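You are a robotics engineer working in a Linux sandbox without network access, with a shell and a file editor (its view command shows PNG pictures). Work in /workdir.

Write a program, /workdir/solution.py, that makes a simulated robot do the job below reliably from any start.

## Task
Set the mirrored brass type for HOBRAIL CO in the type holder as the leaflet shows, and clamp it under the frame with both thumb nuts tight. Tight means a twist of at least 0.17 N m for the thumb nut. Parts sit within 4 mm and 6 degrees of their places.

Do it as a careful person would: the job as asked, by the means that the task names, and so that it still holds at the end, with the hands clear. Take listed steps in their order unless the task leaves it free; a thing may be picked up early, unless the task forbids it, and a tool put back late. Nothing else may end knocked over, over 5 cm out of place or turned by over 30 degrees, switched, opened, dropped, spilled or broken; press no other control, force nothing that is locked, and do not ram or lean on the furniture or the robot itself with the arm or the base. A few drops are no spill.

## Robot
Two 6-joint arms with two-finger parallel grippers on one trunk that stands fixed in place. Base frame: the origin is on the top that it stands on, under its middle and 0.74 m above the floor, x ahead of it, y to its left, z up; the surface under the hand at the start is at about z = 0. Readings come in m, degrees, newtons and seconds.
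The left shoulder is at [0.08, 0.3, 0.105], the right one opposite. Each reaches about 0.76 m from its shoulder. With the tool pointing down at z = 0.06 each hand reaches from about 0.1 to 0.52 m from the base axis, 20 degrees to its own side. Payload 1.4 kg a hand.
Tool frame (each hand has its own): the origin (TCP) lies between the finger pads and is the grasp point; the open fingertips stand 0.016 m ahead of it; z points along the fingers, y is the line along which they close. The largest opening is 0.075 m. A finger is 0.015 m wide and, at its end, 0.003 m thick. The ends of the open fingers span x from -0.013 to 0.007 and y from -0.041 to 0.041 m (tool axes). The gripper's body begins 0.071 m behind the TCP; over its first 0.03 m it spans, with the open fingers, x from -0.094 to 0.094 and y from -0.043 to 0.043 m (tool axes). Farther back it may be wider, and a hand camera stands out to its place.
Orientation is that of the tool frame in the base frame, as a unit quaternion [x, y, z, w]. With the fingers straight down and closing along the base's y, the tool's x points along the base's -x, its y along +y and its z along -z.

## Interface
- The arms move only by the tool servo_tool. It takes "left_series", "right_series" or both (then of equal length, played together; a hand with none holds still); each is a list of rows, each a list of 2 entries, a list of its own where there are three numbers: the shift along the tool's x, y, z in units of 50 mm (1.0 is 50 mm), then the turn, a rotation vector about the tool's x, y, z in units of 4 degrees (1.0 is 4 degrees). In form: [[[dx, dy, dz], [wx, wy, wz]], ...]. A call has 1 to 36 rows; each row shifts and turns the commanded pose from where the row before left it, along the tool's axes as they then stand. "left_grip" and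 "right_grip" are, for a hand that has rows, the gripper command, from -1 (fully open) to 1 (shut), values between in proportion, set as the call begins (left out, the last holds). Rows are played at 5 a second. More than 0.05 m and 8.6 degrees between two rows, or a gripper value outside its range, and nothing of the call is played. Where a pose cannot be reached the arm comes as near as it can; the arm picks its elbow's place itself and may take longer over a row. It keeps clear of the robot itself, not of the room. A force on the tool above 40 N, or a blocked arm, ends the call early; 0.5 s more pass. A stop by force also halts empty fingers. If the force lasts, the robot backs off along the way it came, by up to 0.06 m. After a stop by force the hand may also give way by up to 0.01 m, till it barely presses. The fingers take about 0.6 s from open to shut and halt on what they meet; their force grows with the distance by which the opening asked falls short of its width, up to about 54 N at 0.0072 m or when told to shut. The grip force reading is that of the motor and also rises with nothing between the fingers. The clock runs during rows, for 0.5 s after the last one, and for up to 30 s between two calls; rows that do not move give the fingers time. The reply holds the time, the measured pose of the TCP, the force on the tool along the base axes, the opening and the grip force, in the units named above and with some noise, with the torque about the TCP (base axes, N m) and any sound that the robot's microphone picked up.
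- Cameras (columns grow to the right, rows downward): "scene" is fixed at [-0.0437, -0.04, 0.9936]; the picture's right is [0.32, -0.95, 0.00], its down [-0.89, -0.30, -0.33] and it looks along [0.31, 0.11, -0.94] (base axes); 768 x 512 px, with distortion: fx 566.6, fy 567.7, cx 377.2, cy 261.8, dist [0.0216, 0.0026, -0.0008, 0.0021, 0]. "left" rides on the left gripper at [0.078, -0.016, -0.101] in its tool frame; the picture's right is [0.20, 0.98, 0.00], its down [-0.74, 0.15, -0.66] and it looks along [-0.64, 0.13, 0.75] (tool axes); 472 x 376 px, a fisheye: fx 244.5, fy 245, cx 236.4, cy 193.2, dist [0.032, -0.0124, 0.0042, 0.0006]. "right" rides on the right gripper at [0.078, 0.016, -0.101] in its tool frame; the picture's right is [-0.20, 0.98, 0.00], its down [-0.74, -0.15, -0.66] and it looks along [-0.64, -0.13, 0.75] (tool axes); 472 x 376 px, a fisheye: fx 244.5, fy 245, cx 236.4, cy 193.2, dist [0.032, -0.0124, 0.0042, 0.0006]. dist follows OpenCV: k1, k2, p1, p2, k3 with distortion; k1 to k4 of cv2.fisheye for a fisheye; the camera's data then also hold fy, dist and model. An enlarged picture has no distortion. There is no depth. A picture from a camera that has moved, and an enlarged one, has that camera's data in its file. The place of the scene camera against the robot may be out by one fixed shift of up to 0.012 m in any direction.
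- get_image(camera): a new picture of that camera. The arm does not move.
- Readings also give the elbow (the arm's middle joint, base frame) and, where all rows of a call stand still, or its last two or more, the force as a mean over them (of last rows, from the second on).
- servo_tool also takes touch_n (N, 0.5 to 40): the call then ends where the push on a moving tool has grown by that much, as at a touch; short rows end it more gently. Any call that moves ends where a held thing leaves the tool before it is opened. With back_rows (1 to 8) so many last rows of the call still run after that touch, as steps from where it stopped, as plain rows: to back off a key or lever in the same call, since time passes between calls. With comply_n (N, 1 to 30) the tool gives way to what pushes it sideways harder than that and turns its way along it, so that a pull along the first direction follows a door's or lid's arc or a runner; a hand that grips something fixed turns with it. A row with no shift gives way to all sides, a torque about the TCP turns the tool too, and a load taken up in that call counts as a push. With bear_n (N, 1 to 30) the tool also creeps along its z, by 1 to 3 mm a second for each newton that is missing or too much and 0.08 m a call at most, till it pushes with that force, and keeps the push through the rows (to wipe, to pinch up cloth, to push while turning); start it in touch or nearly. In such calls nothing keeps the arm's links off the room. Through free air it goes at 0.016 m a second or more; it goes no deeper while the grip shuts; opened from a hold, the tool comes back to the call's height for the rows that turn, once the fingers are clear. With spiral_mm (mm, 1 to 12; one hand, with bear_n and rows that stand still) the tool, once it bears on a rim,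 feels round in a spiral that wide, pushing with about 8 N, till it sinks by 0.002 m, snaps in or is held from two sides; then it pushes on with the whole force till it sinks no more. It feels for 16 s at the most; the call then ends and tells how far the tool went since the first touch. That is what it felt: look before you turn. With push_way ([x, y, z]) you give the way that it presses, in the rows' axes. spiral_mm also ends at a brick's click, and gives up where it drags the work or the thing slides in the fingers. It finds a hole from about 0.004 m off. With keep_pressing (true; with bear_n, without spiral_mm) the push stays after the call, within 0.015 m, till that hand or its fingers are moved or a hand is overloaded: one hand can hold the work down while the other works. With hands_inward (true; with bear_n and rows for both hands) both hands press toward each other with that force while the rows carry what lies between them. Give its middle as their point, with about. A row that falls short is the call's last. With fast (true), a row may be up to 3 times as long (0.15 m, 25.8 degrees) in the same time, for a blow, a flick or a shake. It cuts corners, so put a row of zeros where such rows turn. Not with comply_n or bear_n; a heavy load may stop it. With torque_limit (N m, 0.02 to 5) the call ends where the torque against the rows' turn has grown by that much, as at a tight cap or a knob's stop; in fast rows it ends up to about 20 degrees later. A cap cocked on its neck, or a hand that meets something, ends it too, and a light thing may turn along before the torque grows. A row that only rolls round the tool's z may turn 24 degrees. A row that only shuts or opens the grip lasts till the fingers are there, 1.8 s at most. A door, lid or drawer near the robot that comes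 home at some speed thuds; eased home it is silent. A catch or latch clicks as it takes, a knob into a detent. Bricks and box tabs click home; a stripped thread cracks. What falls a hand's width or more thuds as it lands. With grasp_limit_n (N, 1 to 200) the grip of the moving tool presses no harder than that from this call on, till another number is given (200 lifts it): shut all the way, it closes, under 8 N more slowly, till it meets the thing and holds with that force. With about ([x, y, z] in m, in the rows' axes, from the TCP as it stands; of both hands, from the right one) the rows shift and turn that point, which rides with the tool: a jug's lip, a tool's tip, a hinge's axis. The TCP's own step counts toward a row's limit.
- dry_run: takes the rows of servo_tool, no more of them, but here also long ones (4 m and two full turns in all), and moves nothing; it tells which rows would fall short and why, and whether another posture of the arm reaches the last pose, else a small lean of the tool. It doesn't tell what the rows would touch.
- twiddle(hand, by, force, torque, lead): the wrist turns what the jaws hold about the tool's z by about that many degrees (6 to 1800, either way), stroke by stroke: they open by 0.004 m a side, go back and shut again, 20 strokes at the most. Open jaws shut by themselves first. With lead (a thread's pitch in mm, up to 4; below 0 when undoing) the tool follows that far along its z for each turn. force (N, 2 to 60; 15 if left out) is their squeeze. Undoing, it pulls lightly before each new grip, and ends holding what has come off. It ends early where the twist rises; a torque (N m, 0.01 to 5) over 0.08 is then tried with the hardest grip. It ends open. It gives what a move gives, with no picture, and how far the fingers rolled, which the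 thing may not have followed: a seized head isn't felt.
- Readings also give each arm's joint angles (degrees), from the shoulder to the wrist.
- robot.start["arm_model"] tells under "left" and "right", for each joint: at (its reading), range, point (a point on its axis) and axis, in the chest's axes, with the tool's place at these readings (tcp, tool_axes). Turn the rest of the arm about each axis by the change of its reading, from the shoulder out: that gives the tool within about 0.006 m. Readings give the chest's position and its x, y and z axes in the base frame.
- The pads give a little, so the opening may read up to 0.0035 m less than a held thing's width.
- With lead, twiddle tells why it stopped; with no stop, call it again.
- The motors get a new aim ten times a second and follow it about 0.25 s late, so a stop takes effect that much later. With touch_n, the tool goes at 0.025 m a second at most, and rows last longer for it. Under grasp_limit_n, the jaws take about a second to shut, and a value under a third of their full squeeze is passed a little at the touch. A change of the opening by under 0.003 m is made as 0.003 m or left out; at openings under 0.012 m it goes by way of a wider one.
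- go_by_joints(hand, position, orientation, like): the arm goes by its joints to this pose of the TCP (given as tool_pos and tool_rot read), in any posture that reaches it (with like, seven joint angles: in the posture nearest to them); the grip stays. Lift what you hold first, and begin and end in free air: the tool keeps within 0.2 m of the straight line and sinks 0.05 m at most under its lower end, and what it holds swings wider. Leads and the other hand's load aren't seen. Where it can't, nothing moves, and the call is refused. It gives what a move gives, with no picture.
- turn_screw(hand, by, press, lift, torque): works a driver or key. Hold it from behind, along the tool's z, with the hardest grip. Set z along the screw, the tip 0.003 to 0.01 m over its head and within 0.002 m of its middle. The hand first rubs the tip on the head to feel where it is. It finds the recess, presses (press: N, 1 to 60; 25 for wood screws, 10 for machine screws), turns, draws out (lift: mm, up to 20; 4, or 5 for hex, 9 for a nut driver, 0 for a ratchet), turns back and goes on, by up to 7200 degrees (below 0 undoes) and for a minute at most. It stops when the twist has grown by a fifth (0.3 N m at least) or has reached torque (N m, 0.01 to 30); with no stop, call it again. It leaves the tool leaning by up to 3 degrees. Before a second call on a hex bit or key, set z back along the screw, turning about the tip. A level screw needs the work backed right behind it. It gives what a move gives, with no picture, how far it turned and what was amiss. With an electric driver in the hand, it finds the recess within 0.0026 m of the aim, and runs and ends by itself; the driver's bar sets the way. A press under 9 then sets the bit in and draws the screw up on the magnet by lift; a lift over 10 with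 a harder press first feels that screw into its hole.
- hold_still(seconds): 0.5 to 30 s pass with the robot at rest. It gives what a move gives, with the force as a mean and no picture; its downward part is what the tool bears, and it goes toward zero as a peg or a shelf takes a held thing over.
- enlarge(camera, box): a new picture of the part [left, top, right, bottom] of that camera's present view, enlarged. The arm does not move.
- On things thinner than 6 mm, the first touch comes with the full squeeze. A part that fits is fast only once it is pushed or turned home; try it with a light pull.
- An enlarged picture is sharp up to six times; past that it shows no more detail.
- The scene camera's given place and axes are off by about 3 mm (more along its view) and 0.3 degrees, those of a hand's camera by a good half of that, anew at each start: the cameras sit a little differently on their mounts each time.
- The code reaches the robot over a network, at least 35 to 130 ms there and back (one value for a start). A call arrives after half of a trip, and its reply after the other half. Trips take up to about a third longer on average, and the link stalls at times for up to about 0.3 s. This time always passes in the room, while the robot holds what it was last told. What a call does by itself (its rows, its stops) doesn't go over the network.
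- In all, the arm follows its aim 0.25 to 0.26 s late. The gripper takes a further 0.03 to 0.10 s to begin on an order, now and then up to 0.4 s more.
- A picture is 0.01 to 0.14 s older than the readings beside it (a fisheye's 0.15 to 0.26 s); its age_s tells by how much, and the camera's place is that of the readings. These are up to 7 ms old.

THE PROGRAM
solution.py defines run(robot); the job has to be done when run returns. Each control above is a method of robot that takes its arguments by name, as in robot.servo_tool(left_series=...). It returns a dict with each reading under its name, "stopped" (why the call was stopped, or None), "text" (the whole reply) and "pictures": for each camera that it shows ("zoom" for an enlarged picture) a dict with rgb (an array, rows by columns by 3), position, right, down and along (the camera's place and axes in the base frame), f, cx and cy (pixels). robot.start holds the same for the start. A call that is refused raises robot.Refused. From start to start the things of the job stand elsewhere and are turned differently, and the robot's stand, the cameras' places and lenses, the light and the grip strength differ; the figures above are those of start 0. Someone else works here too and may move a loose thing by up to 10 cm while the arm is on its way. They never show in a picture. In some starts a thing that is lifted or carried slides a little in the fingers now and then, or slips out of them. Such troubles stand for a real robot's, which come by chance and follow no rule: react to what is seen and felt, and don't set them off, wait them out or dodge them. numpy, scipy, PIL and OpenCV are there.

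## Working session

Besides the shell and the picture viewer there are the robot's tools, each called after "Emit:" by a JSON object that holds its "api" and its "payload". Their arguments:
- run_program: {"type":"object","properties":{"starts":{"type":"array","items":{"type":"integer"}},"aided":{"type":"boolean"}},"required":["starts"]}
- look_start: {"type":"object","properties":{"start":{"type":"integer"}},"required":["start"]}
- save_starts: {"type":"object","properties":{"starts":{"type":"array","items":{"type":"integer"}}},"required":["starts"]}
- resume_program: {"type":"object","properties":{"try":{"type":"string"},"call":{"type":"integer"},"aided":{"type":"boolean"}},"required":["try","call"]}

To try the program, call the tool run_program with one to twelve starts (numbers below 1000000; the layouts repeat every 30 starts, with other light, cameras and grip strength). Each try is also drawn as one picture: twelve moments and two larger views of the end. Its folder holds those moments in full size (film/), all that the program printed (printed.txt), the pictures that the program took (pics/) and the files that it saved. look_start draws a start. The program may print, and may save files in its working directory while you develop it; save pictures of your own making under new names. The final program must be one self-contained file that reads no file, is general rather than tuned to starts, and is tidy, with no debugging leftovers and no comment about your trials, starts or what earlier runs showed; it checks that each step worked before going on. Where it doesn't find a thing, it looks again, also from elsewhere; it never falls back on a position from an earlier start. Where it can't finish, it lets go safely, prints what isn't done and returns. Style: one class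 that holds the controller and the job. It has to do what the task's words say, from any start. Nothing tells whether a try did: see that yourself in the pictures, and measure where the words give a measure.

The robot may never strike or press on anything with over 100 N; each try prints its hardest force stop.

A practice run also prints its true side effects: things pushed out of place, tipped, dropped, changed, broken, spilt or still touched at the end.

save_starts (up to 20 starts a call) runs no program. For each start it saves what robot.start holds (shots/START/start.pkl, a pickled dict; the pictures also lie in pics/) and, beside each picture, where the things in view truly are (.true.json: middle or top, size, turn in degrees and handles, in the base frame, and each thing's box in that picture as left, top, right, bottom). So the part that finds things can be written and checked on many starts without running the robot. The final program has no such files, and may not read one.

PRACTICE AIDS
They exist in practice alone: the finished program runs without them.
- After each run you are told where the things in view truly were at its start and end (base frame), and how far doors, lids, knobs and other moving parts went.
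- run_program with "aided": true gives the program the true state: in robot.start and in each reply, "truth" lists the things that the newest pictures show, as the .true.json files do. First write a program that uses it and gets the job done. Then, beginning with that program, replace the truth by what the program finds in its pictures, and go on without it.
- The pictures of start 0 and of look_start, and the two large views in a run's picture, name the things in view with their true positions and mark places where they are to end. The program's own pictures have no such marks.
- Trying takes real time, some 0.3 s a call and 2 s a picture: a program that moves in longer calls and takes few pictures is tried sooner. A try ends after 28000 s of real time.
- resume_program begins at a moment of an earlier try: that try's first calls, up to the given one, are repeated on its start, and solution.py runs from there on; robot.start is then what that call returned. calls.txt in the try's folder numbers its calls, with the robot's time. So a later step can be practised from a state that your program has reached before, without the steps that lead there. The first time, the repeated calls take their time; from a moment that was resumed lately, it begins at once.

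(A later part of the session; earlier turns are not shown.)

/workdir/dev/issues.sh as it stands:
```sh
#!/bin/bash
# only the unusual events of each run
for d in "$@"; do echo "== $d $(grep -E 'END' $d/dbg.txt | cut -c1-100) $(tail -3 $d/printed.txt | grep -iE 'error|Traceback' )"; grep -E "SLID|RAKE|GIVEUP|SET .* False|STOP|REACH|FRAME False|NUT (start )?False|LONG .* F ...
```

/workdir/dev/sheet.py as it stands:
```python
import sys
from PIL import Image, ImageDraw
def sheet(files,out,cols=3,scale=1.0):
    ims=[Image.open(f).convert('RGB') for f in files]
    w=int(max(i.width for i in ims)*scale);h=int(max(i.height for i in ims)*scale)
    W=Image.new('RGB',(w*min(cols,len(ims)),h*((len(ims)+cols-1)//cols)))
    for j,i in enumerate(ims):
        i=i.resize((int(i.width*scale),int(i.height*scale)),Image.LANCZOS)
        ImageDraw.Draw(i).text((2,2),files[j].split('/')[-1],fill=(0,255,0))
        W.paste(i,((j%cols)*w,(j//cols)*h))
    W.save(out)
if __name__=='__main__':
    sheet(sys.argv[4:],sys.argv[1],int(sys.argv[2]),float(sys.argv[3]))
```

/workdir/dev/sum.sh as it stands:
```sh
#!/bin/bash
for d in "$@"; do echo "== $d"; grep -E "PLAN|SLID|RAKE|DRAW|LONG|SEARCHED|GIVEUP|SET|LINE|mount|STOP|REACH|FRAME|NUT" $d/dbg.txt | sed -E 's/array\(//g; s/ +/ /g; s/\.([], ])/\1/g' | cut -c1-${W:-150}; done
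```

Emit:
{"api": "run_program", "payload": {"starts": [1,4,5,6,7,8], "aided": true}}

```text
start 1: the program ran to its end; ended at 1521 s after 1270 calls; force stops 0; side effects: none; picture: runs/036_start1/film.png
truly, at the start (base frame, m): type holder middle [0.238, 0.018, 0.03], turned -108.0 degrees; letter h block middle [0.195, -0.214, 0.024], turned -19.0 degrees; letter o block middle [0.319, 0.417, 0.024], turned -143.0 degrees; letter b block middle [0.428, -0.162, 0.024], turned -102.0 degrees; letter r block middle [0.406, 0.411, 0.024], turned -139.0 degrees; letter a block middle [0.2, 0.303, 0.024], turned -160.0 degrees; letter i block middle [0.493, 0.01, 0.024], turned -126.0 degrees; letter l block middle [0.448, 0.112, 0.024], turned -32.0 degrees; spacer block middle [0.185, 0.338, 0.024], turned -98.0 degrees; letter c block middle [0.34, -0.208, 0.024], turned 144.0 degrees; letter o block middle [0.491, 0.097, 0.024], turned 173.0 degrees; clamp frame middle [0.38, 0.09, 0.024], turned -90.0 degrees; thumb nut middle [0.439, 0.197, 0.02], turned 96.0 degrees; thumb nut middle [0.412, -0.079, 0.02], turned 61.0 degrees; type board middle [0.345, 0.09, 0.01], turned -90.0 degrees; blue t-shirt middle [0.282, -0.519, 0.032], its own corners (two of the hem, then the upper outer ends) [[0.361, -0.515, 0.001], [0.289, -0.523, 0.001], [0.233, -0.421, 0.001], [0.337, -0.596, 0.001]], the middle of its top edge [0.198, -0.497, 0.005], 20% lying open
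truly, at the end (base frame, m): type holder middle [0.238, 0.017, 0.03], turned -108.0 degrees; letter h block middle [0.214, -0.057, 0.036], turned 72.0 degrees; letter o block middle [0.262, 0.089, 0.036], turned 72.0 degrees; letter b block middle [0.225, -0.021, 0.036], turned -108.0 degrees; letter r block middle [0.23, -0.006, 0.036], turned -108.0 degrees; letter a block middle [0.237, 0.012, 0.036], turned -108.0 degrees; letter i block middle [0.242, 0.028, 0.036], turned -108.0 degrees; letter l block middle [0.246, 0.041, 0.036], turned -108.0 degrees; spacer block middle [0.25, 0.054, 0.036], turned -108.0 degrees; letter c block middle [0.255, 0.069, 0.036], turned -108.0 degrees; letter o block middle [0.22, -0.038, 0.036], turned 72.0 degrees; clamp frame middle [0.379, 0.105, 0.024], turned -90.0 degrees; thumb nut middle [0.439, 0.197, 0.02], turned 96.0 degrees; thumb nut middle [0.412, -0.079, 0.02], turned 61.0 degrees; blue t-shirt middle [0.282, -0.519, 0.032], its own corners (two of the hem, then the upper outer ends) [[0.361, -0.515, 0.001], [0.289, -0.523, 0.001], [0.233, -0.421, 0.001], [0.337, -0.596, 0.001]], the middle of its top edge [0.198, -0.497, 0.005], 20% lying open
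['frame', 'right nut', 'left nut']

start 4: the program ran to its end; ended at 1483 s after 901 calls; force stops 0; side effects: none; picture: runs/036_start4/film.png
truly, at the start (base frame, m): type holder middle [0.276, 0.061, 0.03], turned 73.0 degrees; letter h block middle [0.293, -0.244, 0.024], turned -132.0 degrees; letter o block middle [0.243, 0.342, 0.024], turned 30.0 degrees; letter b block middle [0.34, -0.213, 0.024], turned 6.0 degrees; letter r block middle [0.382, 0.348, 0.024], turned 101.0 degrees; letter a block middle [0.29, 0.28, 0.024], turned -90.0 degrees; letter i block middle [0.475, -0.127, 0.024], turned 5.0 degrees; letter l block middle [0.389, -0.07, 0.024], turned 179.0 degrees; spacer block middle [0.203, 0.316, 0.024], turned 175.0 degrees; letter c block middle [0.252, -0.165, 0.024], turned -170.0 degrees; letter o block middle [0.474, 0.078, 0.024], turned -149.0 degrees; clamp frame middle [0.38, 0.09, 0.024], turned -90.0 degrees; thumb nut middle [0.478, 0.182, 0.02], turned 154.0 degrees; thumb nut middle [0.442, 0.004, 0.02], turned 20.0 degrees; type board middle [0.345, 0.09, 0.01], turned -90.0 degrees; blue t-shirt middle [0.282, -0.519, 0.032], its own corners (two of the hem, then the upper outer ends) [[0.361, -0.515, 0.001], [0.289, -0.523, 0.001], [0.233, -0.421, 0.001], [0.337, -0.596, 0.001]], the middle of its top edge [0.198, -0.497, 0.005], 20% lying open
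truly, at the end (base frame, m): type holder middle [0.277, 0.06, 0.03], turned 73.0 degrees; letter h block middle [0.254, -0.014, 0.036], turned -107.0 degrees; letter o block middle [0.299, 0.133, 0.036], turned -107.0 degrees; letter b block middle [0.265, 0.021, 0.036], turned -107.0 degrees; letter r block middle [0.269, 0.037, 0.036], turned -107.0 degrees; letter a block middle [0.275, 0.055, 0.036], turned -107.0 degrees; letter i block middle [0.28, 0.071, 0.036], turned 73.0 degrees; letter l block middle [0.284, 0.084, 0.036], turned -107.0 degrees; spacer block middle [0.288, 0.097, 0.036], turned -107.0 degrees; letter c block middle [0.293, 0.113, 0.036], turned -108.0 degrees; letter o block middle [0.26, 0.004, 0.036], turned 73.0 degrees; clamp frame middle [0.277, 0.06, 0.038], turned -107.0 degrees; thumb nut middle [0.31, 0.17, 0.049], turned -126.0 degrees; thumb nut middle [0.243, -0.05, 0.049], turned -73.0 degrees; blue t-shirt middle [0.282, -0.519, 0.032], its own corners (two of the hem, then the upper outer ends) [[0.361, -0.515, 0.001], [0.289, -0.523, 0.001], [0.233, -0.421, 0.001], [0.337, -0.596, 0.001]], the middle of its top edge [0.198, -0.497, 0.005], 20% lying open
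[]

start 5: the program ran to its end; ended at 1345 s after 819 calls; force stops 0; side effects: none; picture: runs/036_start5/film.png
truly, at the start (base frame, m): type holder middle [0.236, -0.01, 0.03], turned 101.0 degrees; letter h block middle [0.244, -0.264, 0.024], turned 116.0 degrees; letter o block middle [0.219, 0.394, 0.024], turned -60.0 degrees; letter b block middle [0.345, -0.336, 0.024], turned 148.0 degrees; letter r block middle [0.35, 0.288, 0.024], turned 61.0 degrees; letter a block middle [0.256, 0.256, 0.024], turned -102.0 degrees; letter i block middle [0.41, 0.022, 0.024], turned 100.0 degrees; letter l block middle [0.328, -0.151, 0.024], turned 109.0 degrees; spacer block middle [0.203, 0.265, 0.024], turned 161.0 degrees; letter c block middle [0.202, -0.226, 0.024], turned -68.0 degrees; letter o block middle [0.386, 0.216, 0.024], turned -166.0 degrees; clamp frame middle [0.358, 0.022, 0.024], turned -88.0 degrees; thumb nut middle [0.443, 0.233, 0.02], turned -152.0 degrees; thumb nut middle [0.45, -0.154, 0.02], turned -50.0 degrees; type board middle [0.323, 0.021, 0.01], turned -88.0 degrees; blue t-shirt middle [0.282, -0.569, 0.032], its own corners (two of the hem, then the upper outer ends) [[0.361, -0.565, 0.001], [0.289, -0.573, 0.001], [0.233, -0.471, 0.001], [0.337, -0.646, 0.001]], the middle of its top edge [0.198, -0.547, 0.005], 20% lying open
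truly, at the end (base frame, m): type holder middle [0.237, -0.012, 0.03], turned 101.0 degrees; letter h block middle [0.251, -0.088, 0.036], turned -79.0 degrees; letter o block middle [0.223, 0.062, 0.036], turned 101.0 degrees; letter b block middle [0.245, -0.052, 0.036], turned -79.0 degrees; letter r block middle [0.242, -0.036, 0.036], turned -79.0 degrees; letter a block middle [0.238, -0.017, 0.036], turned -79.0 degrees; letter i block middle [0.235, 0.0, 0.036], turned 101.0 degrees; letter l block middle [0.232, 0.013, 0.036], turned -79.0 degrees; spacer block middle [0.229, 0.026, 0.036], turned 101.0 degrees; letter c block middle [0.226, 0.042, 0.036], turned -79.0 degrees; letter o block middle [0.248, -0.069, 0.036], turned 101.0 degrees; clamp frame middle [0.237, -0.013, 0.038], turned -79.0 degrees; thumb nut middle [0.215, 0.101, 0.049], turned -97.0 degrees; thumb nut middle [0.258, -0.125, 0.049], turned 83.0 degrees; blue t-shirt middle [0.282, -0.569, 0.032], its own corners (two of the hem, then the upper outer ends) [[0.361, -0.565, 0.001], [0.289, -0.573, 0.001], [0.233, -0.471, 0.001], [0.337, -0.646, 0.001]], the middle of its top edge [0.198, -0.547, 0.005], 20% lying open
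[]

start 6: the program ran to its end; ended at 1604 s after 946 calls; force stops 0; side effects: none; picture: runs/036_start6/film.png
truly, at the start (base frame, m): type holder middle [0.275, 0.116, 0.03], turned -74.0 degrees; letter h block middle [0.257, -0.207, 0.024], turned 28.0 degrees; letter o block middle [0.328, 0.426, 0.024], turned -132.0 degrees; letter b block middle [0.373, -0.259, 0.024], turned -8.0 degrees; letter r block middle [0.493, 0.362, 0.024], turned -152.0 degrees; letter a block middle [0.292, 0.316, 0.024], turned 96.0 degrees; letter i block middle [0.469, -0.084, 0.024], turned 80.0 degrees; letter l block middle [0.332, -0.122, 0.024], turned 25.0 degrees; spacer block middle [0.22, 0.302, 0.024], turned -107.0 degrees; letter c block middle [0.226, -0.258, 0.024], turned 47.0 degrees; letter o block middle [0.466, 0.16, 0.024], turned -179.0 degrees; clamp frame middle [0.38, 0.09, 0.024], turned -90.0 degrees; thumb nut middle [0.453, 0.209, 0.02], turned -28.0 degrees; thumb nut middle [0.48, -0.028, 0.02], turned -105.0 degrees; type board middle [0.345, 0.09, 0.01], turned -90.0 degrees; type leaflet middle [0.624, 0.192, 0.133], turned -90.0 degrees
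truly, at the end (base frame, m): type holder middle [0.275, 0.116, 0.03], turned -74.0 degrees; letter o block middle [0.255, 0.188, 0.036], turned 106.0 degrees; letter b block middle [0.286, 0.077, 0.036], turned -74.0 degrees; letter r block middle [0.282, 0.092, 0.036], turned -74.0 degrees; letter a block middle [0.276, 0.111, 0.036], turned -74.0 degrees; letter i block middle [0.271, 0.127, 0.036], turned 106.0 degrees; letter l block middle [0.268, 0.14, 0.036], turned -74.0 degrees; spacer block middle [0.265, 0.153, 0.036], turned 106.0 degrees; letter c block middle [0.26, 0.168, 0.036], turned -74.0 degrees; letter o block middle [0.291, 0.059, 0.036], turned 106.0 degrees; clamp frame middle [0.274, 0.116, 0.038], turned -74.0 degrees; thumb nut middle [0.244, 0.226, 0.049], turned 56.0 degrees; thumb nut middle [0.306, 0.005, 0.049], turned -3.0 degrees; blue t-shirt middle [0.282, -0.519, 0.032], its own corners (two of the hem, then the upper outer ends) [[0.361, -0.515, 0.001], [0.289, -0.523, 0.001], [0.233, -0.421, 0.001], [0.337, -0.596, 0.001]], the middle of its top edge [0.198, -0.497, 0.005], 20% lying open
[]

start 7: the program ran to its end; ended at 1878 s after 1174 calls; force stops 0; side effects: none; picture: runs/036_start7/film.png
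truly, at the start (base frame, m): type holder middle [0.275, 0.04, 0.03], turned -90.0 degrees; letter h block middle [0.282, -0.355, 0.024], turned -123.0 degrees; letter o block middle [0.294, 0.43, 0.024], turned -50.0 degrees; letter b block middle [0.366, -0.282, 0.024], turned -178.0 degrees; letter r block middle [0.362, 0.375, 0.024], turned -96.0 degrees; letter a block middle [0.219, 0.246, 0.024], turned -166.0 degrees; letter i block middle [0.494, -0.078, 0.024], turned -43.0 degrees; letter l block middle [0.459, -0.115, 0.024], turned -114.0 degrees; spacer block middle [0.224, 0.282, 0.024], turned -89.0 degrees; letter c block middle [0.308, -0.267, 0.024], turned -124.0 degrees; letter o block middle [0.461, 0.034, 0.024], turned 138.0 degrees; clamp frame middle [0.38, 0.04, 0.024], turned -90.0 degrees; thumb nut middle [0.433, 0.096, 0.02], turned 19.0 degrees; thumb nut middle [0.461, -0.025, 0.02], turned 138.0 degrees; type board middle [0.345, 0.04, 0.01], turned -90.0 degrees; blue t-shirt middle [0.282, -0.569, 0.032], its own corners (two of the hem, then the upper outer ends) [[0.361, -0.565, 0.001], [0.289, -0.573, 0.001], [0.233, -0.471, 0.001], [0.337, -0.646, 0.001]], the middle of its top edge [0.198, -0.547, 0.005], 20% lying open
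truly, at the end (base frame, m): type holder middle [0.273, 0.039, 0.03], turned -90.0 degrees; letter o block middle [0.274, 0.114, 0.036], turned 90.0 degrees; letter r block middle [0.273, 0.015, 0.036], turned -90.0 degrees; letter i block middle [0.273, 0.051, 0.036], turned 90.0 degrees; spacer block middle [0.273, 0.078, 0.036], turned -90.0 degrees; letter c block middle [0.273, 0.094, 0.036], turned -90.0 degrees; letter o block middle [0.273, -0.019, 0.036], turned 90.0 degrees; clamp frame middle [0.273, 0.038, 0.038], turned -90.0 degrees; thumb nut middle [0.274, 0.154, 0.049], turned -54.0 degrees; thumb nut middle [0.273, -0.076, 0.049], turned 83.0 degrees; blue t-shirt middle [0.282, -0.569, 0.032], its own corners (two of the hem, then the upper outer ends) [[0.361, -0.565, 0.001], [0.289, -0.573, 0.001], [0.233, -0.471, 0.001], [0.337, -0.646, 0.001]], the middle of its top edge [0.198, -0.547, 0.005], 20% lying open
[]

start 8: the program ran to its end; ended at 1103 s after 563 calls; force stops 0; side effects: none; picture: runs/036_start8/film.png
truly, at the start (base frame, m): type holder middle [0.167, 0.024, 0.03], turned 116.0 degrees; letter h block middle [0.19, -0.232, 0.024], turned -32.0 degrees; letter o block middle [0.261, 0.39, 0.024], turned -75.0 degrees; letter b block middle [0.358, -0.306, 0.024], turned 48.0 degrees; letter r block middle [0.308, 0.384, 0.024], turned 88.0 degrees; letter a block middle [0.142, 0.263, 0.024], turned 177.0 degrees; letter i block middle [0.421, -0.035, 0.024], turned 177.0 degrees; letter l block middle [0.432, -0.102, 0.024], turned -110.0 degrees; spacer block middle [0.205, 0.244, 0.024], turned 2.0 degrees; letter c block middle [0.22, -0.306, 0.024], turned 168.0 degrees; letter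 o block middle [0.36, 0.232, 0.024], turned -135.0 degrees; clamp frame middle [0.33, 0.04, 0.024], turned -90.0 degrees; thumb nut middle [0.399, 0.163, 0.02], turned 4.0 degrees; thumb nut middle [0.418, 0.042, 0.02], turned -137.0 degrees; type board middle [0.295, 0.04, 0.01], turned -90.0 degrees; type leaflet middle [0.565, 0.04, 0.133], turned -90.0 degrees
truly, at the end (base frame, m): type holder middle [0.167, 0.024, 0.03], turned 116.0 degrees; letter h block middle [0.201, -0.044, 0.036], turned 117.0 degrees; letter o block middle [0.261, 0.39, 0.024], turned -75.0 degrees; letter b block middle [0.294, -0.175, 0.02], turned 69.0 degrees; letter r block middle [0.308, 0.384, 0.024], turned 88.0 degrees; letter i block middle [0.421, -0.035, 0.024], turned 177.0 degrees; letter l block middle [0.432, -0.102, 0.024], turned -110.0 degrees; spacer block middle [0.205, 0.244, 0.024], turned 2.0 degrees; letter c block middle [0.22, -0.306, 0.024], turned 168.0 degrees; letter o block middle [0.192, -0.027, 0.036], turned 116.0 degrees; clamp frame middle [0.33, 0.04, 0.024], turned -90.0 degrees; thumb nut middle [0.399, 0.163, 0.02], turned 4.0 degrees; thumb nut middle [0.418, 0.042, 0.02], turned -137.0 degrees; blue t-shirt middle [0.232, -0.569, 0.032], its own corners (two of the hem, then the upper outer ends) [[0.311, -0.565, 0.001], [0.239, -0.573, 0.001], [0.183, -0.471, 0.001], [0.287, -0.646, 0.001]], the middle of its top edge [0.148, -0.547, 0.005], 20% lying open
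['block B', 'block R', 'block A', 'block I', 'block L', 'block spacer', 'block C', 'block O', 'frame', 'right nut', 'left nut']
```

```bash
cd /workdir; dev/issues.sh runs/036*
```

```text
== runs/036_start1 [1270 t=1521] END ['frame', 'right nut', 'left nut'] 1150s 
[134 t=270] GIVEUP right H w 32.4
[308 t=507] SET R left False
[333 t=532] SET R left False
[333 t=532] GIVEUP left R w 18.0
[449 t=704] GIVEUP right I w 27.8
[895 t=1232] GIVEUP left frame w 49.6
[1073 t=1367] GIVEUP left frame w 49.6
[1261 t=1502] GIVEUP left frame w 49.6
[1268 t=1512] FRAME False
== runs/036_start4 [901 t=1483] END [] 1009s 
[177 t=300] STOP servo_tool stopped in row 5 (right hand): the held thing left the tool; the commanded pose is now the measured on
[177 t=300] load False w 0.0 F 2.0 in tool [-2.98 0 32.03] [ 0 -0.04 0 ]
[177 t=300] GIVEUP right B w 0.0
[192 t=325] STOP servo_tool stopped in row 6 (right hand): the held thing left the tool; the commanded pose is now the measured on
[192 t=325] load False w 0.0 F 40.5 in tool [-13.86 0 28.54] 
[192 t=325] GIVEUP right B w 0.0
[368 t=562] SET I right False
[371 t=565] SET I right False
[371 t=565] GIVEUP right I w 17.5
[414 t=613] SET I right False
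[508 t=729] SET _ left False
[511 t=732] SET _ left False
[511 t=732] GIVEUP left _ w 17.8
[792 t=1190] STOP servo_tool stopped in row 9 (left hand): the torque grew by the amount asked; the commanded pose is now the meas
== runs/036_start5 [819 t=1345] END [] 971s 
[521 t=754] SET O left False
[673 t=1028] STOP servo_tool stopped in row 23 (right hand): the torque grew by the amount asked; the commanded pose is now the me
[798 t=1297] STOP servo_tool stopped in row 23 (left hand): the torque grew by the amount asked; the commanded pose is now the mea
== runs/036_start6 [946 t=1604] END [] 1107s 
[436 t=671] SLID [ 1.6 0.4 4 0 -4.1 0.1]
[644 t=971] SET O left False
[825 t=1307] STOP servo_tool stopped in row 8 (left hand): the torque grew by the amount asked; the commanded pose is now the meas
[933 t=1563] STOP servo_tool stopped in row 22 (left hand): the torque grew by the amount asked; the commanded pose is now the mea
== runs/036_start7 [1174 t=1878] END [] 1285s 
[173 t=304] STOP servo_tool stopped in row 6 (right hand): the held thing left the tool; the commanded pose is now the measured on
[173 t=304] load False w 0.0 F 44.7 in tool [ 0.65 0.27 29.93] [-0.24 -0.3 0.32]
[173 t=304] SET B right False
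[173 t=304] GIVEUP right B w 0.0
[200 t=386] REACH hed as far as the arm can: row 16 (row 16: the arm would meet the other arm; short by 0.003 m and 1.0 degrees)
[201 t=387] REACH ached as far as the arm can: row 2 (row 2: the arm would meet the other arm; short by 0.025 m and 5.0 degrees)
[202 t=388] REACH ached as far as the arm can: row 2 (row 2: the arm would meet the other arm; short by 0.025 m and 5.0 degrees)
[204 t=389] REACH ached as far as the arm can: row 1 (row 1: the arm would meet the other arm; short by 0.006 m and 1.0 degrees)
[206 t=390] REACH ached as far as the arm can: row 1 (row 1: the arm would meet the other arm; short by 0.014 m and 1.0 degrees)
[208 t=392] REACH ached as far as the arm can: row 1 (row 1: the arm would meet the other arm; short by 0.013 m and 1.0 degrees)
[210 t=393] REACH ached as far as the arm can: row 1 (row 1: the arm would meet the other arm; short by 0.013 m and 1.0 degrees)
[211 t=394] REACH ached as far as the arm can: row 2 (row 2: the arm would meet the other arm; short by 0.007 m and 1.0 degrees)
[213 t=395] REACH ached as far as the arm can: row 1 (row 1: the arm would meet the other arm; short by 0.011 m and 1.0 degrees)
[215 t=396] REACH ached as far as the arm can: row 1 (row 1: the arm would meet the other arm; short by 0.014 m and 1.0 degrees)
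== runs/036_start8 [563 t=1103] END ['block B', 'block R', 'block A', 'block I', 'block L', 'block spacer', 'block C',  
[116 t=250] REACH as far as the arm can: row 19 (row 19: the arm would meet the robot's body; short by 0.011 m and 1.0 degrees)
[117 t=251] REACH ed as far as the arm can: row 2 (row 2: the arm would meet the robot's body; short by 0.012 m and 1.0 degrees)
[118 t=252] REACH ed as far as the arm can: row 2 (row 2: the arm would meet the robot's body; short by 0.012 m and 1.0 degrees)
[151 t=359] REACH as far as the arm can: row 17 (row 17: the arm would meet the robot's body; short by 0.006 m and 2.0 degrees)
[152 t=360] REACH ed as far as the arm can: row 1 (row 1: the arm would meet the robot's body; short by 0.006 m and 6.0 degrees)
[153 t=361] REACH ed as far as the arm can: row 1 (row 1: the arm would meet the robot's body; short by 0.005 m and 5.0 degrees)
[214 t=474] STOP servo_tool stopped in row 6 (right hand): the held thing left the tool; the commanded pose is now the measured on
[214 t=474] load False w 0.0 F 1.3 in tool [ 0.86 0 30.85] [0 0.01 0 ]
[214 t=474] GIVEUP right H w 0.0
[275 t=597] GIVEUP right H w 32.6
[287 t=635] GIVEUP right H w 32.6
[406 t=814] SET B right False
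[418 t=844] SET B right False
[418 t=844] GIVEUP right B w 17.9
```

```bash
cd /workdir; grep -E "LINE" runs/036_start1/dbg.txt | tail -1; awk '/PLAN frame/{f=1} f' runs/036_start1/dbg.txt | grep -E " at |load" | head -34 | sed -E 's/ +/ /g' | cut -c1-150
```

```text
[724 t=1102] LINE O 0.2,0.6(0.7) B 0.3,-0.1(0.7) R 0.3,-0.5(0.7) A 0.4,-0.4(0.3) I 0.4,-0.1(0.1) L 0.4,-0.1(0.6) _ 0.5,-0.2(0.6) C 0.5,-0.2(0.2) O 2.0,-0.1(1.5)
[747 t=1123] load True w 49.6 F 50.9 in tool [-9.92 0.47 12.98] [-0.24 -1. 0.34]
[749 t=1126] load True w 49.6 F 50.2 in tool [-9.96 0.44 12.82] [-0.07 -1.66 0.32]
[750 t=1126] at [-4.6 1.4 61.6] [-0.1 0.7 -0.2] F [0.3, -0.2, -1.9] TRUE [-4.73 1.62 61. ] tilt 1
[751 t=1126] at [-4.7 1.4 61.6] [-0.2 0.7 -0.2] F [0.3, -0.2, -1.9] TRUE [-4.73 1.62 61. ] tilt 1
[753 t=1128] at [ 0.1 1.6 48.5] [-1. 0.2 0. ] F [-0.5, -0.7, -1.4] TRUE [ 0.33 2.21 48. ] tilt 2
[755 t=1129] at [ 1.2 -0.7 47.4] [ 0.6 -0.3 0.2] F [-0.1, 0.0, -2.3] TRUE [ 1.26 -0.64 47. ] tilt 2
[756 t=1129] at [ 1.2 -0.7 47.4] [ 0.6 -0.3 0.2] F [-0.1, 0.0, -2.3] TRUE [ 1.26 -0.64 47. ] tilt 2
[758 t=1131] at [ 1. -1.8 42.5] [-0. -0.6 0.2] F [0.6, 0.0, -2.1] TRUE [ 0.62 -1.9 42. ] tilt 2
[760 t=1132] at [-0. -1.6 39.7] [-0.4 0.5 -0.1] F [0.1, -1.0, -1.8] TRUE [ 0.31 -0.95 39. ] tilt 1
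[762 t=1133] at [ 0.5 -0.7 39.2] [-0.3 0.5 0. ] F [0.5, 0.5, -1.5] TRUE [ 0.31 -0.95 39. ] tilt 1
[764 t=1134] at [ 0.6 1.1 41.1] [ 0.6 -0.1 0.1] F [0.6, 0.3, -1.0] TRUE [ 0.64 1.26 40. ] tilt 2
[766 t=1136] at [-0.4 1.3 40.9] [ 0.4 -0.2 0.1] F [-0.7, -0.4, -1.4] TRUE [-0.31 0.95 40. ] tilt 2
[768 t=1138] at [-0.2 -0. 36.2] [-0.7 -0.3 0.4] F [-1.0, -3.3, 2.0] TRUE [-0.31 0.95 35. ] tilt 1
[770 t=1140] load True w 49.6 F 51.1 in tool [-9.94 0.26 12.76] [-0.06 -1.66 0.1 ]
[771 t=1140] at [-0.1 0.5 40.2] [-0.2 -0.1 0.2] F [-0.7, 0.0, -1.6] TRUE [-0.31 0.95 39. ] tilt 1
[773 t=1142] at [-0.3 0.1 35.4] [-0.5 0.5 0.2] F [0.1, 1.3, -1.7] TRUE [-0.95 -0.31 34. ] tilt 0
[775 t=1144] load True w 49.6 F 50.6 in tool [-9.8 0.26 12.7 ] [-0.01 -2.69 0.26]
[776 t=1144] at [-0.7 -0.1 40.8] [ 0. 1.3 -0.1] F [0.5, 0.3, -1.8] TRUE [-0.95 -0.31 40. ] tilt 1
[778 t=1145] at [ 0.2 -0. 43.5] [0.6 0.1 0. ] F [-0.1, -0.4, -2.4] TRUE [ 0. 0. 42.] tilt 1
[780 t=1146] at [-0.7 -0.9 42. ] [-0.5 -0.1 0. ] F [0.0, -0.4, -1.8] TRUE [-0.95 -0.31 41. ] tilt 2
[782 t=1148] at [ 0.3 0. 39.5] [-0.1 -0.3 0.1] F [0.9, -0.2, -2.9] TRUE [ 0. 0. 39.] tilt 2
[784 t=1150] at [ 0.1 0.5 31.9] [-0.6 -0.2 -0.2] F [0.1, -0.1, -1.1] TRUE [-0.31 0.95 31. ] tilt 2
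[786 t=1152] at [ 0.2 0.1 26.8] [-0.9 -0. -0.3] F [0.5, -1.1, 5.2] TRUE [-0.31 0.95 26. ] tilt 2
[788 t=1155] load True w 49.6 F 50.3 in tool [-9.81 0.45 12.55] [-0.07 -2.69 0.21]
[789 t=1155] at [ 0.2 0.4 36.7] [-0.3 -0.2 -0.1] F [-0.9, 0.0, -2.2] TRUE [-0.31 0.95 36. ] tilt 2
[791 t=1156] at [-1.1 0.7 41.1] [ 0.1 0.1 -0. ] F [-0.6, -0.9, -1.1] TRUE [-1.26 0.64 40. ] tilt 2
[793 t=1158] at [-1.1 0.7 41.3] [ 0.2 0.1 -0.2] F [0.3, -0.1, -1.5] TRUE [-1.26 0.64 40. ] tilt 2
[795 t=1159] at [-0.2 -0.3 40.4] [-0.2 0.1 -0.1] F [0.3, -0.5, -1.0] TRUE [-0.95 -0.31 40. ] tilt 2
[797 t=1161] at [ 0.9 0.2 33.8] [-0.8 -0.2 -0.1] F [1.6, -1.8, -0.7] TRUE [ 0.95 0.31 32. ] tilt 2
[799 t=1163] load True w 49.6 F 51.2 in tool [-9.97 0.38 12.97] [-0.09 -2.49 0.17]
[800 t=1163] at [ 0.9 0.5 39.7] [ 0.2 -0.5 0. ] F [0.4, 0.7, -2.6] TRUE [ 0.95 0.31 39. ] tilt 2
[802 t=1164] at [ 0.3 -0.2 41.4] [ 0.3 -0.4 0.1] F [0.4, 0.7, -2.3] TRUE [ 0. 0. 41.] tilt 2
[804 t=1166] at [-0.1 -0.6 42.4] [-0.4 0.1 0.1] F [0.2, -2.2, -2.3] TRUE [ 0. 0. 42.] tilt 2
[806 t=1167] at [-0.5 -0.1 41.5] [-0.2 0.2 -0.1] F [-0.4, 0.1, -1.6] TRUE [-0.31 0.95 41. ] tilt 2
```

```bash
cd /workdir; awk '/PLAN frame/{f=1} f' runs/036_start1/dbg.txt | grep -E " at " | sed -E 's/ +/ /g; s/\[ /[/g' | awk '{z=$6; gsub(/\]/,"",z); if (z+0<33) print}' | cut -c1-110 | head -24; for d in runs/036_start[4567] runs/030_start0 runs/030_start14; do echo $d $(awk '/PLAN frame/{f=1} /FRAME/{f=0} f' $d/dbg.txt | grep -E " at " | sed -E 's/ +/ /g; s/\[ /[/g' | awk '{z=$6; gsub(/\]/,"",z); if (z+0<36) printf "%s,%s,%s ",$4,$5,$6}'); done; grep -E "^\[786 .* fit" runs/036_start1/dbg.txt | cut -c1-60
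```

```text
[784 t=1150] at [0.1 0.5 31.9] [-0.6 -0.2 -0.2] F [0.1, -0.1, -1.1] TRUE [-0.31 0.95 31. ] tilt 2
[786 t=1152] at [0.2 0.1 26.8] [-0.9 -0. -0.3] F [0.5, -1.1, 5.2] TRUE [-0.31 0.95 26. ] tilt 2
[823 t=1180] at [1. -0.6 26.7] [-0.4 -0.2 0.4] F [-0.4, -1.1, 3.0] TRUE [0.95 0.31 26. ] tilt 1
[841 t=1193] at [0.3 0.3 32.9] [-1. 0.5 0.1] F [-0.9, -0.1, -1.2] TRUE [-0.31 0.95 32. ] tilt 1
[843 t=1196] at [0.1 0.8 26.3] [-0.5 0.7 -0.1] F [-0.5, -0.4, 2.9] TRUE [-0.31 0.95 26. ] tilt 1
[941 t=1273] at [-1. -0.2 26.6] [-0.1 -0.4 -0.3] F [0.1, -1.7, 1.4] TRUE [0. 0. 25.] tilt 0
[954 t=1283] at [-0.4 0. 31.8] [-0.4 -0.4 0.2] F [-0.8, 1.3, -1.2] TRUE [0. 0. 31.] tilt 2
[956 t=1285] at [-1. -0.2 25.8] [-0.5 0.3 0.1] F [0.2, -0.6, 4.4] TRUE [-0.95 -0.31 25. ] tilt 1
[967 t=1293] at [1.2 -0.7 31.8] [0.1 -0.7 0.1] F [-1.3, 0.7, -1.9] TRUE [0.95 0.31 31. ] tilt 2
[969 t=1295] at [0.5 -0.8 26.1] [-0.2 -0.5 0.2] F [0.2, -1.5, 4.2] TRUE [0.31 -0.95 25. ] tilt 1
[978 t=1302] at [0.9 -0.3 32.7] [-0.5 -0.1 0.1] F [0.2, -0.5, -2.1] TRUE [1.26 -0.64 32. ] tilt 1
[980 t=1304] at [0.4 0.1 26.5] [-1.5 0.1 0.1] F [0.8, -1.0, 4.2] TRUE [0.95 0.31 26. ] tilt 1
runs/036_start4 [-0.1,-0.5,31.2] [-0.2,-0.6,24.4]
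runs/036_start5 [1.2,-0.7,32.8] [1.4,0.2,23.7]
runs/036_start6 [0.1,0.5,32.1] [-0.1,0.4,24.2]
runs/036_start7 [-1.1,-0.,33.4] [-1.2,-0.1,23.1]
runs/030_start0 [1.,-0.4,30.5] [1.1,-0.2,23.4]
runs/030_start14 [0.2,0.4,35.2] [-0.1,0.2,33.7] [0.8,-1.6,35.9] [-1.7,-0.8,35.9] [-0.1,-0.2,35.9] [-0.6,-0.5,35.3] [-0.2,0.1,33.3] [-0.8,-0.3,23.7]
[786 t=1152] 311 fit x7 left holder sc 0.77 sh 0.40 st 3.8 [
```

```bash
cd /workdir; python3 dev/sheet.py dev/a.png 2 1.0 runs/036_start1/v311.jpg; python3 - <<'EOF'
import pickle,sys
sys.path.insert(0,'/workdir/dev')
from harness import *
d=pickle.load(open('runs/036_start1/v311.pkl','rb'))
for t in d['truth']: print(t['name'],t['centre'],t['yaw'],t.get('tilt'))
print(d['state']['left_tool_pos'],d['state']['left_tool_rot'])
EOF
grep "PLAN frame" runs/036_start1/dbg.txt
```

```text
type holder [0.238, 0.017, 0.03] -108.0 0
letter h block [0.214, -0.057, 0.036] 72.0 0
letter o block [0.262, 0.089, 0.036] 72.0 0
letter b block [0.225, -0.021, 0.036] -108.0 0
letter r block [0.231, -0.006, 0.036] -108.0 0
letter a block [0.237, 0.012, 0.036] -108.0 0
letter i block [0.242, 0.028, 0.036] -108.0 0
letter l block [0.246, 0.041, 0.036] -108.0 0
spacer block [0.25, 0.054, 0.036] -108.0 0
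letter c block [0.255, 0.069, 0.036] -108.0 0
letter o block [0.219, -0.038, 0.036] 72.0 0
clamp frame [0.237, 0.017, 0.042] -108.0 2
thumb nut [0.439, 0.197, 0.02] 96.0 0
thumb nut [0.412, -0.079, 0.02] 61.0 0
type board [0.345, 0.09, 0.01] -90.0 0
[724 t=1102] PLAN frame [376.  82.  20.] ('left', 1, array([ 0.,  0., -1.]), None) 0.1s
[902 t=1242] PLAN frame [376.  83.  20.] ('left', 1, array([ 0.,  0., -1.]), None) 0.0s
[1080 t=1376] PLAN frame [375.  80.  20.] ('left', 1, array([ 0.,  0., -1.]), None) 0.1sTraceback (most recent call last):
  File "<stdin>", line 5, in <module>
KeyError: 'yaw'
```

View /workdir/dev/a.png

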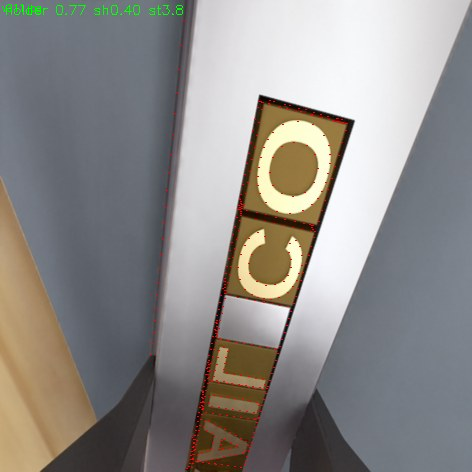

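```bash
cd /workdir; for d in runs/036_start[14567] runs/030_start0 runs/030_start14; do echo $d $(awk '/PLAN frame/{f=1} /FRAME/{f=0} f' $d/dbg.txt | grep -E " load " | head -1 | cut -c1-110); done; W=140 dev/sum.sh runs/036_start8 | grep -v REACH | sed -n '6,40p'; grep -E " at " runs/036_start8/dbg.txt | awk -F'[][]' '{split($2,a," "); if (a[1]>385) print}' | sed -E 's/ +/ /g' | cut -c1-120 | head -16
```

```text
runs/036_start1 [747 t=1123] load True w 49.6 F 50.9 in tool [-9.92 0.47 12.98] [-0.24 -1. 0.34]
runs/036_start4 [673 t=941] load True w 49.6 F 53.1 in tool [-11.29 -0.09 14.93] [-0.26 -1.32 0.53]
runs/036_start5 [557 t=803] load True w 49.6 F 55.9 in tool [-11.03 0.64 16.85] [ 0.26 -0.34 -0.01]
runs/036_start6 [681 t=1012] load True w 49.5 F 54.6 in tool [-11.31 -0.02 14.5 ] [-0.19 -1.81 0.33]
runs/036_start7 [939 t=1321] load True w 49.5 F 58.1 in tool [-11.26 0.96 17.43] [-0.12 -0.33 0.29]
runs/030_start0 [697 t=1020] load True w 49.7 F 54.0 in tool [-11.27 -0.4 15.78] [-0.09 -1.04 0.41]
runs/030_start14 [829 t=1313] load True w 49.5 F 49.8 in tool [-9.74 0.16 17.89] [-0.27 -1.6 0.26]
[201 t=450] SEARCHED True 235s [('H', (201, -213, 1)), ('O', (364, 226, 1)), ('B', (365, -297, 1)), ('R', (308, 380, 1)), ('A', (141, 256, 1
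[201 t=450] DRAW [0 0 0 0 0 0]
[201 t=450] PLAN H [ 201 -213 12] ('right', 1, [ 0, 0, -1]), None) 0.1s
[214 t=474] STOP servo_tool stopped in row 6 (right hand): the held thing left the tool; the commanded pose is now the measured one
[214 t=474] GIVEUP right H w 0.0
[219 t=480] SEARCHED True 2s [('H', (231, -201, 0)), ('O', (364, 226, 1)), ('B', (365, -297, 1)), ('R', (308, 380, 1)), ('A', (141, 256, 1))
[219 t=480] PLAN H [ 231 -201 24] ('right', 0, [0 , 0.97, 0.26]), ([249, 32, 24]), [ 0 , -1 , -0.1]))) 27.4s
[241 t=544] SEARCHED True 5s [('H', (248, -16, 0)), ('O', (364, 226, 1)), ('B', (365, -297, 1)), ('R', (308, 380, 1)), ('A', (141, 256, 1)),
[241 t=544] PLAN H [248 -16 24] ('left', 0, [ 0 , 0.79, -0.61]), ([218, 105, 12]), [0, 0, 1]))) 3.8s
[270 t=582] PLAN H [219 106 12] ('right', 1, [ 0, 0, -1]), None) 0.2s
[275 t=597] GIVEUP right H w 32.6
[282 t=616] SEARCHED True 5s [('H', (220, 107, 1)), ('O', (364, 226, 1)), ('B', (365, -297, 1)), ('R', (308, 380, 1)), ('A', (141, 256, 1)),
[282 t=616] PLAN H [220 107 12] ('right', 1, [ 0, 0, -1]), None) 0.2s
[287 t=635] GIVEUP right H w 32.6
[294 t=656] SEARCHED True 5s [('H', (220, 107, 1)), ('O', (364, 226, 1)), ('B', (365, -297, 1)), ('R', (308, 380, 1)), ('A', (141, 256, 1)),
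[294 t=656] PLAN H [220 107 12] ('left', 1, [ 0, 0, -1]), None) 0.1s
[331 t=697] SET H left True
[333 t=698] LINE H 0.2,-0.1(1.2)
[333 t=698] PLAN O [364 226 12] ('left', 1, [ 0, 0, -1]), None) 0.1s
[376 t=751] SET O left True
[378 t=752] LINE H 0.2,-0.1(2.1) O 0.2,0.0(2.1)
[378 t=752] PLAN B [ 365 -297 12] ('right', 1, [ 0.26, 0 , -0.97]), None) 0.0s
[400 t=798] LONG holder True [171 15 12]
[406 t=814] LONG holder True [171 15 12]
[406 t=814] SET B right False
[412 t=829] LONG holder True [171 15 12]
[418 t=844] LONG holder True [171 15 12]
[418 t=844] SET B right False
[418 t=844] GIVEUP right B w 17.9
[426 t=861] PLAN B [ 310 -226 12] ('right', 1, [ 0, 0, -1]), None) 0.0s
[443 t=884] LONG holder True [171 15 12]
[449 t=898] LONG holder True [171 14 12]
[449 t=898] SET B right False
[455 t=914] LONG holder True [171 15 12]
[461 t=929] LONG holder True [171 15 12]
```

```bash
cd /workdir; awk -F'[][]' '{split($2,a," "); if ((a[1]>=394 && a[1]<=398)|| (a[1]>=271 && a[1]<=275)) print}' runs/036_start8/dbg.txt | sed -E 's/ +/ /g' | cut -c1-170; grep -E "mount|locate right" runs/036_start8/dbg.txt | head -16 | sed -E 's/ +/ /g' | cut -c1-140; grep -c inspect runs/036_start8/dbg.txt
```

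```text
[275 t=597] 57 locate right H sc 0.08 sh 1.00 st 0.8 [ 0.5 -1.9 0. -0. 0. -2.9] err [ 2.25 -12.21] yaw -2.9 tz 0.024 tilt 0
[275 t=597] GIVEUP right H w 32.6
[395 t=788] 108 fit right B sc 0.96 sh 0.77 st 2.0 [ 0.5 -2.5 0.1 -0.2 0.3 0. ] err [ 3.13 35.84] yaw 0.8 tz 0.09 tilt 12
[395 t=788] 109 fit x1 right B sc 0.95 sh 0.77 st 1.2 [ 0.5 -2.6 0.3 -0.2 0.3 0. ] err [ 3.1 35.77] yaw 0.9 tz 0.09 tilt 12
[395 t=788] load True w 17.9 F 30.3 in tool [-1.13 2.46 31.38] [ -0.73 -15.06 0.08]
[396 t=788] 110 fit x9 right holder sc 0.27 sh 0.57 st 1.2 [-0.3 -1.8 1.7 0. -0. -0.1] err [ 3.73 -10.49] yaw 0.4 tz 0.03 tilt 0
[396 t=788] no holder
[10 t=20] mount left True [1.89 1.38 1.56]
[29 t=70] mount right True [-0.69 2.53 3.43]
[32 t=75] 13 locate right frame sc 0.66 sh 0.74 st 2.9 [-16.4 -11.9 17. 1.1 -1.5 -0.4] err [-11.75 -22.11] yaw -0.2 tz 0.024 tilt 0
[33 t=75] 14 locate right holder sc 0.55 sh 0.71 st 7.5 [17.8 11.4 -7.7 1.1 -1.8 1.9] err [21.74 0.93] yaw 2.4 tz 0.03 tilt 0
[36 t=87] 15 locate right holder sc 0.66 sh 0.77 st 6.3 [ 8.1 13.8 -21.6 1.8 1. 3.5] err [12. 3.38] yaw 3.9 tz 0.03 tilt 0
[38 t=91] 16 locate right frame sc 0.53 sh 0.95 st 2.8 [ 1.1 9.5 3.9 2.1 -0.8 0.5] err [ 5.75 -0.68] yaw 0.7 tz 0.024 tilt 0
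[39 t=91] 17 locate right holder sc 0.37 sh 0.75 st 3.2 [ 7.7 8.2 -1.9 1.2 -1. 1.7] err [11.65 -2.3 ] yaw 2.2 tz 0.03 tilt 0
[41 t=95] 18 locate right frame sc 0.58 sh 0.86 st 4.4 [ 14. -0.4 -14.7 0.9 -1.1 2. ] err [ 18.65 -10.55] yaw 2.2 tz 0.024 tilt 0
[42 t=95] 19 locate right holder sc 0.55 sh 0.14 st 4.5 [ 1.6 -10.1 3.9 1.8 -0.9 2.8] err [ 5.56 -20.56] yaw 3.3 tz 0.03 tilt 0
[44 t=100] 20 locate right frame sc 0.56 sh 0.82 st 4.4 [ 6.7 -2.4 -14.5 0.6 0.1 1.7] err [ 11.33 -12.61] yaw 1.8 tz 0.024 tilt 0
[45 t=100] 21 locate right holder sc 0.16 sh 0.39 st 3.2 [ 9.8 -3. -8.4 0.4 -0.4 0.7] err [ 13.7 -13.42] yaw 1.2 tz 0.03 tilt 0
[47 t=104] 22 locate right frame sc 0.61 sh 0.92 st 4.5 [-11.1 14.4 -4.1 1.7 0.6 0.8] err [-6.42 4.24] yaw 0.9 tz 0.024 tilt 0
[48 t=104] 23 locate right holder sc 0.26 sh 0.69 st 2.8 [-3.4 3. 0.2 0.3 0. 1.5] err [ 0.5 -7.45] yaw 1.9 tz 0.03 tilt 0
[50 t=112] 24 locate right frame sc 0.57 sh 0.80 st 4.8 [12.6 -0.8 -7.7 0.9 -1.2 1.7] err [ 17.28 -10.97] yaw 1.8 tz 0.024 tilt 0
[51 t=112] 25 locate right holder sc 0.24 sh 0.98 st 1.4 [-2.5 2.1 2.5 0.5 0.2 0.3] err [ 1.4 -8.4] yaw 0.8 tz 0.03 tilt 0
[53 t=118] 26 locate right frame sc 0.63 sh 0.82 st 2.6 [-1.6 -0.9 -1.8 1.2 0.9 -0.4] err [ 3.04 -11.11] yaw -0.3 tz 0.024 tilt 0
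37
```

```bash
cd /workdir; grep -E "pads" runs/036_start*/dbg.txt | sed -E 's/ +/ /g' | cut -c6-100; python3 dev/sheet.py dev/a.png 4 0.62 runs/036_start8/v012.jpg runs/036_start8/v013.jpg runs/036_start8/v014.jpg runs/036_start8/v016.jpg
```

```text
036_start1/dbg.txt:[10 t=18] 3 fit left pads sc 0.97 sh 1.00 st 1.9 [ 3.7 0.1 -0. 0. 0. -0. ] 
036_start1/dbg.txt:[32 t=71] 14 fit right pads sc 1.00 sh 1.00 st 1.6 [ 1.6 -2.7 0.5 -0. 0. -0.
036_start4/dbg.txt:[9 t=15] 3 fit left pads sc 1.00 sh 1.00 st 2.4 [ 4.4 0.9 -1.8 0. 0. -0. ] 
036_start4/dbg.txt:[29 t=59] 13 fit right pads sc 0.99 sh 1.00 st 2.4 [ 0.5 -0.7 4.6 -0. -0. -0
036_start5/dbg.txt:[10 t=20] 3 fit left pads sc 1.00 sh 1.00 st 0.5 [ 0.3 -0.2 -1. 0. 0. -0. ] 
036_start5/dbg.txt:[31 t=65] 15 fit right pads sc 0.99 sh 1.00 st 1.8 [ 0.5 -0.6 3.4 0. 0. -0. 
036_start6/dbg.txt:[10 t=19] 3 fit left pads sc 0.98 sh 1.00 st 0.6 [ 0.8 -0.7 -0.2 -0. 0. 0. ]
036_start6/dbg.txt:[32 t=60] 16 fit right pads sc 1.00 sh 1.00 st 2.3 [-0.9 -1.6 4.3 -0. 0. -0.
036_start7/dbg.txt:[9 t=16] 3 fit left pads sc 1.00 sh 1.00 st 1.8 [ 2.8 -0.5 2. 0. 0. -0. ] 
036_start7/dbg.txt:[28 t=59] 14 fit right pads sc 1.00 sh 1.00 st 2.4 [-1.4 0.7 4.5 -0. 0. 0. ]
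036_start8/dbg.txt:[10 t=20] 3 fit left pads sc 1.00 sh 1.00 st 1.4 [ 1.9 -1.4 1.6 0. 0. -0. ] 
036_start8/dbg.txt:[29 t=70] 12 fit right pads sc 1.00 sh 1.00 st 2.2 [-0.8 -2.5 3.4 -0. 0. 0. 
```

View /workdir/dev/a.png

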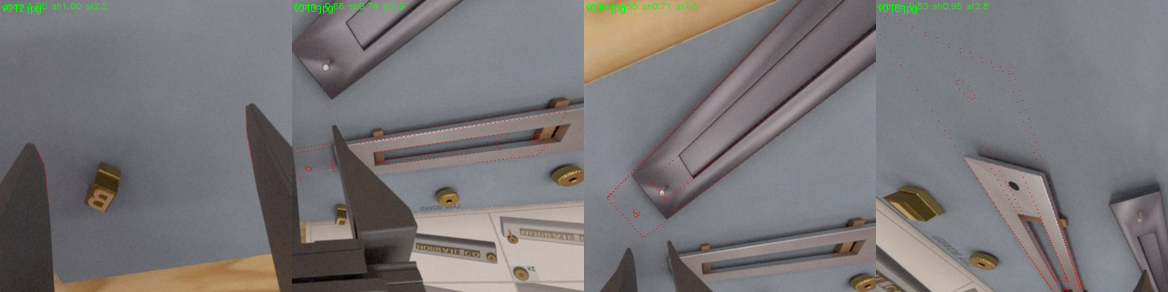

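```bash
cd /workdir; for d in runs/036_start* runs/030_start{0,2,14,17}; do for h in left right; do echo -n "${d#runs/} $h: "; awk '/SEARCH/{exit} 1' $d/dbg.txt | grep "locate $h" | awk '{printf "%s%s ", substr($6,1,1), substr($8,3,2)}'; echo -n " | y:"; grep -B1 "load True" $d/dbg.txt | grep -A1 "fit x[0-9]* $h" | grep "load True" | sed -E 's/.*in tool \[ *//' | awk 'NR<8{printf " %.1f",$2}'; echo; done; done
```

```text
036_start1 left: f92 h80 f90 h84 f82 h82 f81 h72 f72 h91  | y: 0.3 0.5 0.2 0.3 -0.0 0.5 0.5
036_start1 right: f84 h83 f00 h91 f00 h87 f80 h86 f87 h73 f85 h91  | y: -0.2 0.4 0.5 0.5 0.5 0.3 0.5
036_start4 left: f91 h86 f78 h78 f86 h85 h83 f80 h88  | y: -0.1 -0.1 -0.6 -0.4 0.3 0.2 0.0
036_start4 right: f84 h80 f80 h88 f88 h83 f83 h78  | y: -1.0 -1.4 -0.5 2.4 -1.1 -1.6 0.0
036_start5 left: f94 f00 h81 f80 h72 f94 f92 h88 f75 h91  | y: -0.3 0.2 -0.3 0.5 0.7 0.5 0.8
036_start5 right: f93 h87 h85 f84 h89 f75 h82 f88 h70  | y: 1.4 0.8 0.2 0.6 1.8 0.9 1.6
036_start6 left: f93 h83 f84 h92 f83 h72 f89 h73 f82 h79 f83 h78  | y: 0.3 0.2 0.2 0.2 0.3 0.1 0.5
036_start6 right: f89 h73 f91 h84 f89 h80 f81 h87 f85 h71  | y: -0.1 1.2 0.1 -0.1 0.7 1.2 0.1
036_start7 left: f93 h86 f96 h83 f93 h84 f88 h76 f90 h79  | y: 0.7 0.9 2.2 1.8 1.7 1.8 1.6
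036_start7 right: f87 h78 f93 h84 f91 h82 f90 h73 f77 h86  | y: 1.2 1.6 0.3 -13.0 -10.7 -0.7 1.3
036_start8 left: f91 h80 f81 h84 f73 h77 f88 h67  | y: 0.2 0.5 0.8 0.7 0.1 0.6
036_start8 right: f66 h55 h66 f53 h37 f58 h55 f56 h16 f61 h26 f57 h24 f63 h36 f60 h28 f61 h37 f70 h47  | y: 1.2 1.5 1.9 2.5 2.5 3.1 2.7
030_start0 left: f92 h87 f80 f81 h84 f87 h76 f90 h86  | y: 0.1 0.1 -0.1 -0.8 0.4 -0.1 0.5
030_start0 right: f91 f85 h65 f86 f83 h76 f90 f94  | y: -0.3 -0.4 -0.6 -0.0 -0.7 1.0 0.7
030_start2 left: f89 h78 f80 h80 f86 h87 f77 h75 f83 h76  | y:
030_start2 right: f93 h83 f86 h84 f91 h71 f82 h72  | y: -12.0 -14.1 0.8 0.1
030_start14 left: f93 h85 f85 h81 f81 h83 f80 h76 f77 h82 f87 h77  | y: 0.3 0.5 0.4 0.9 1.1 0.1 0.8
030_start14 right: f81 h88 f85 h82 h84 f85 h84 f84 h83  | y: -1.1 1.2 1.8 1.1 1.0 1.0 1.0
030_start17 left: f93 h88 f76 h76 f93 h88 f82 h87 f82 h87  | y: 0.4 0.1 0.3 0.5 -0.1 0.0
030_start17 right: f85 h74 f80 h75 f85 h74 f76 h80  | y: 0.6 -0.9 -0.9 -1.2
```

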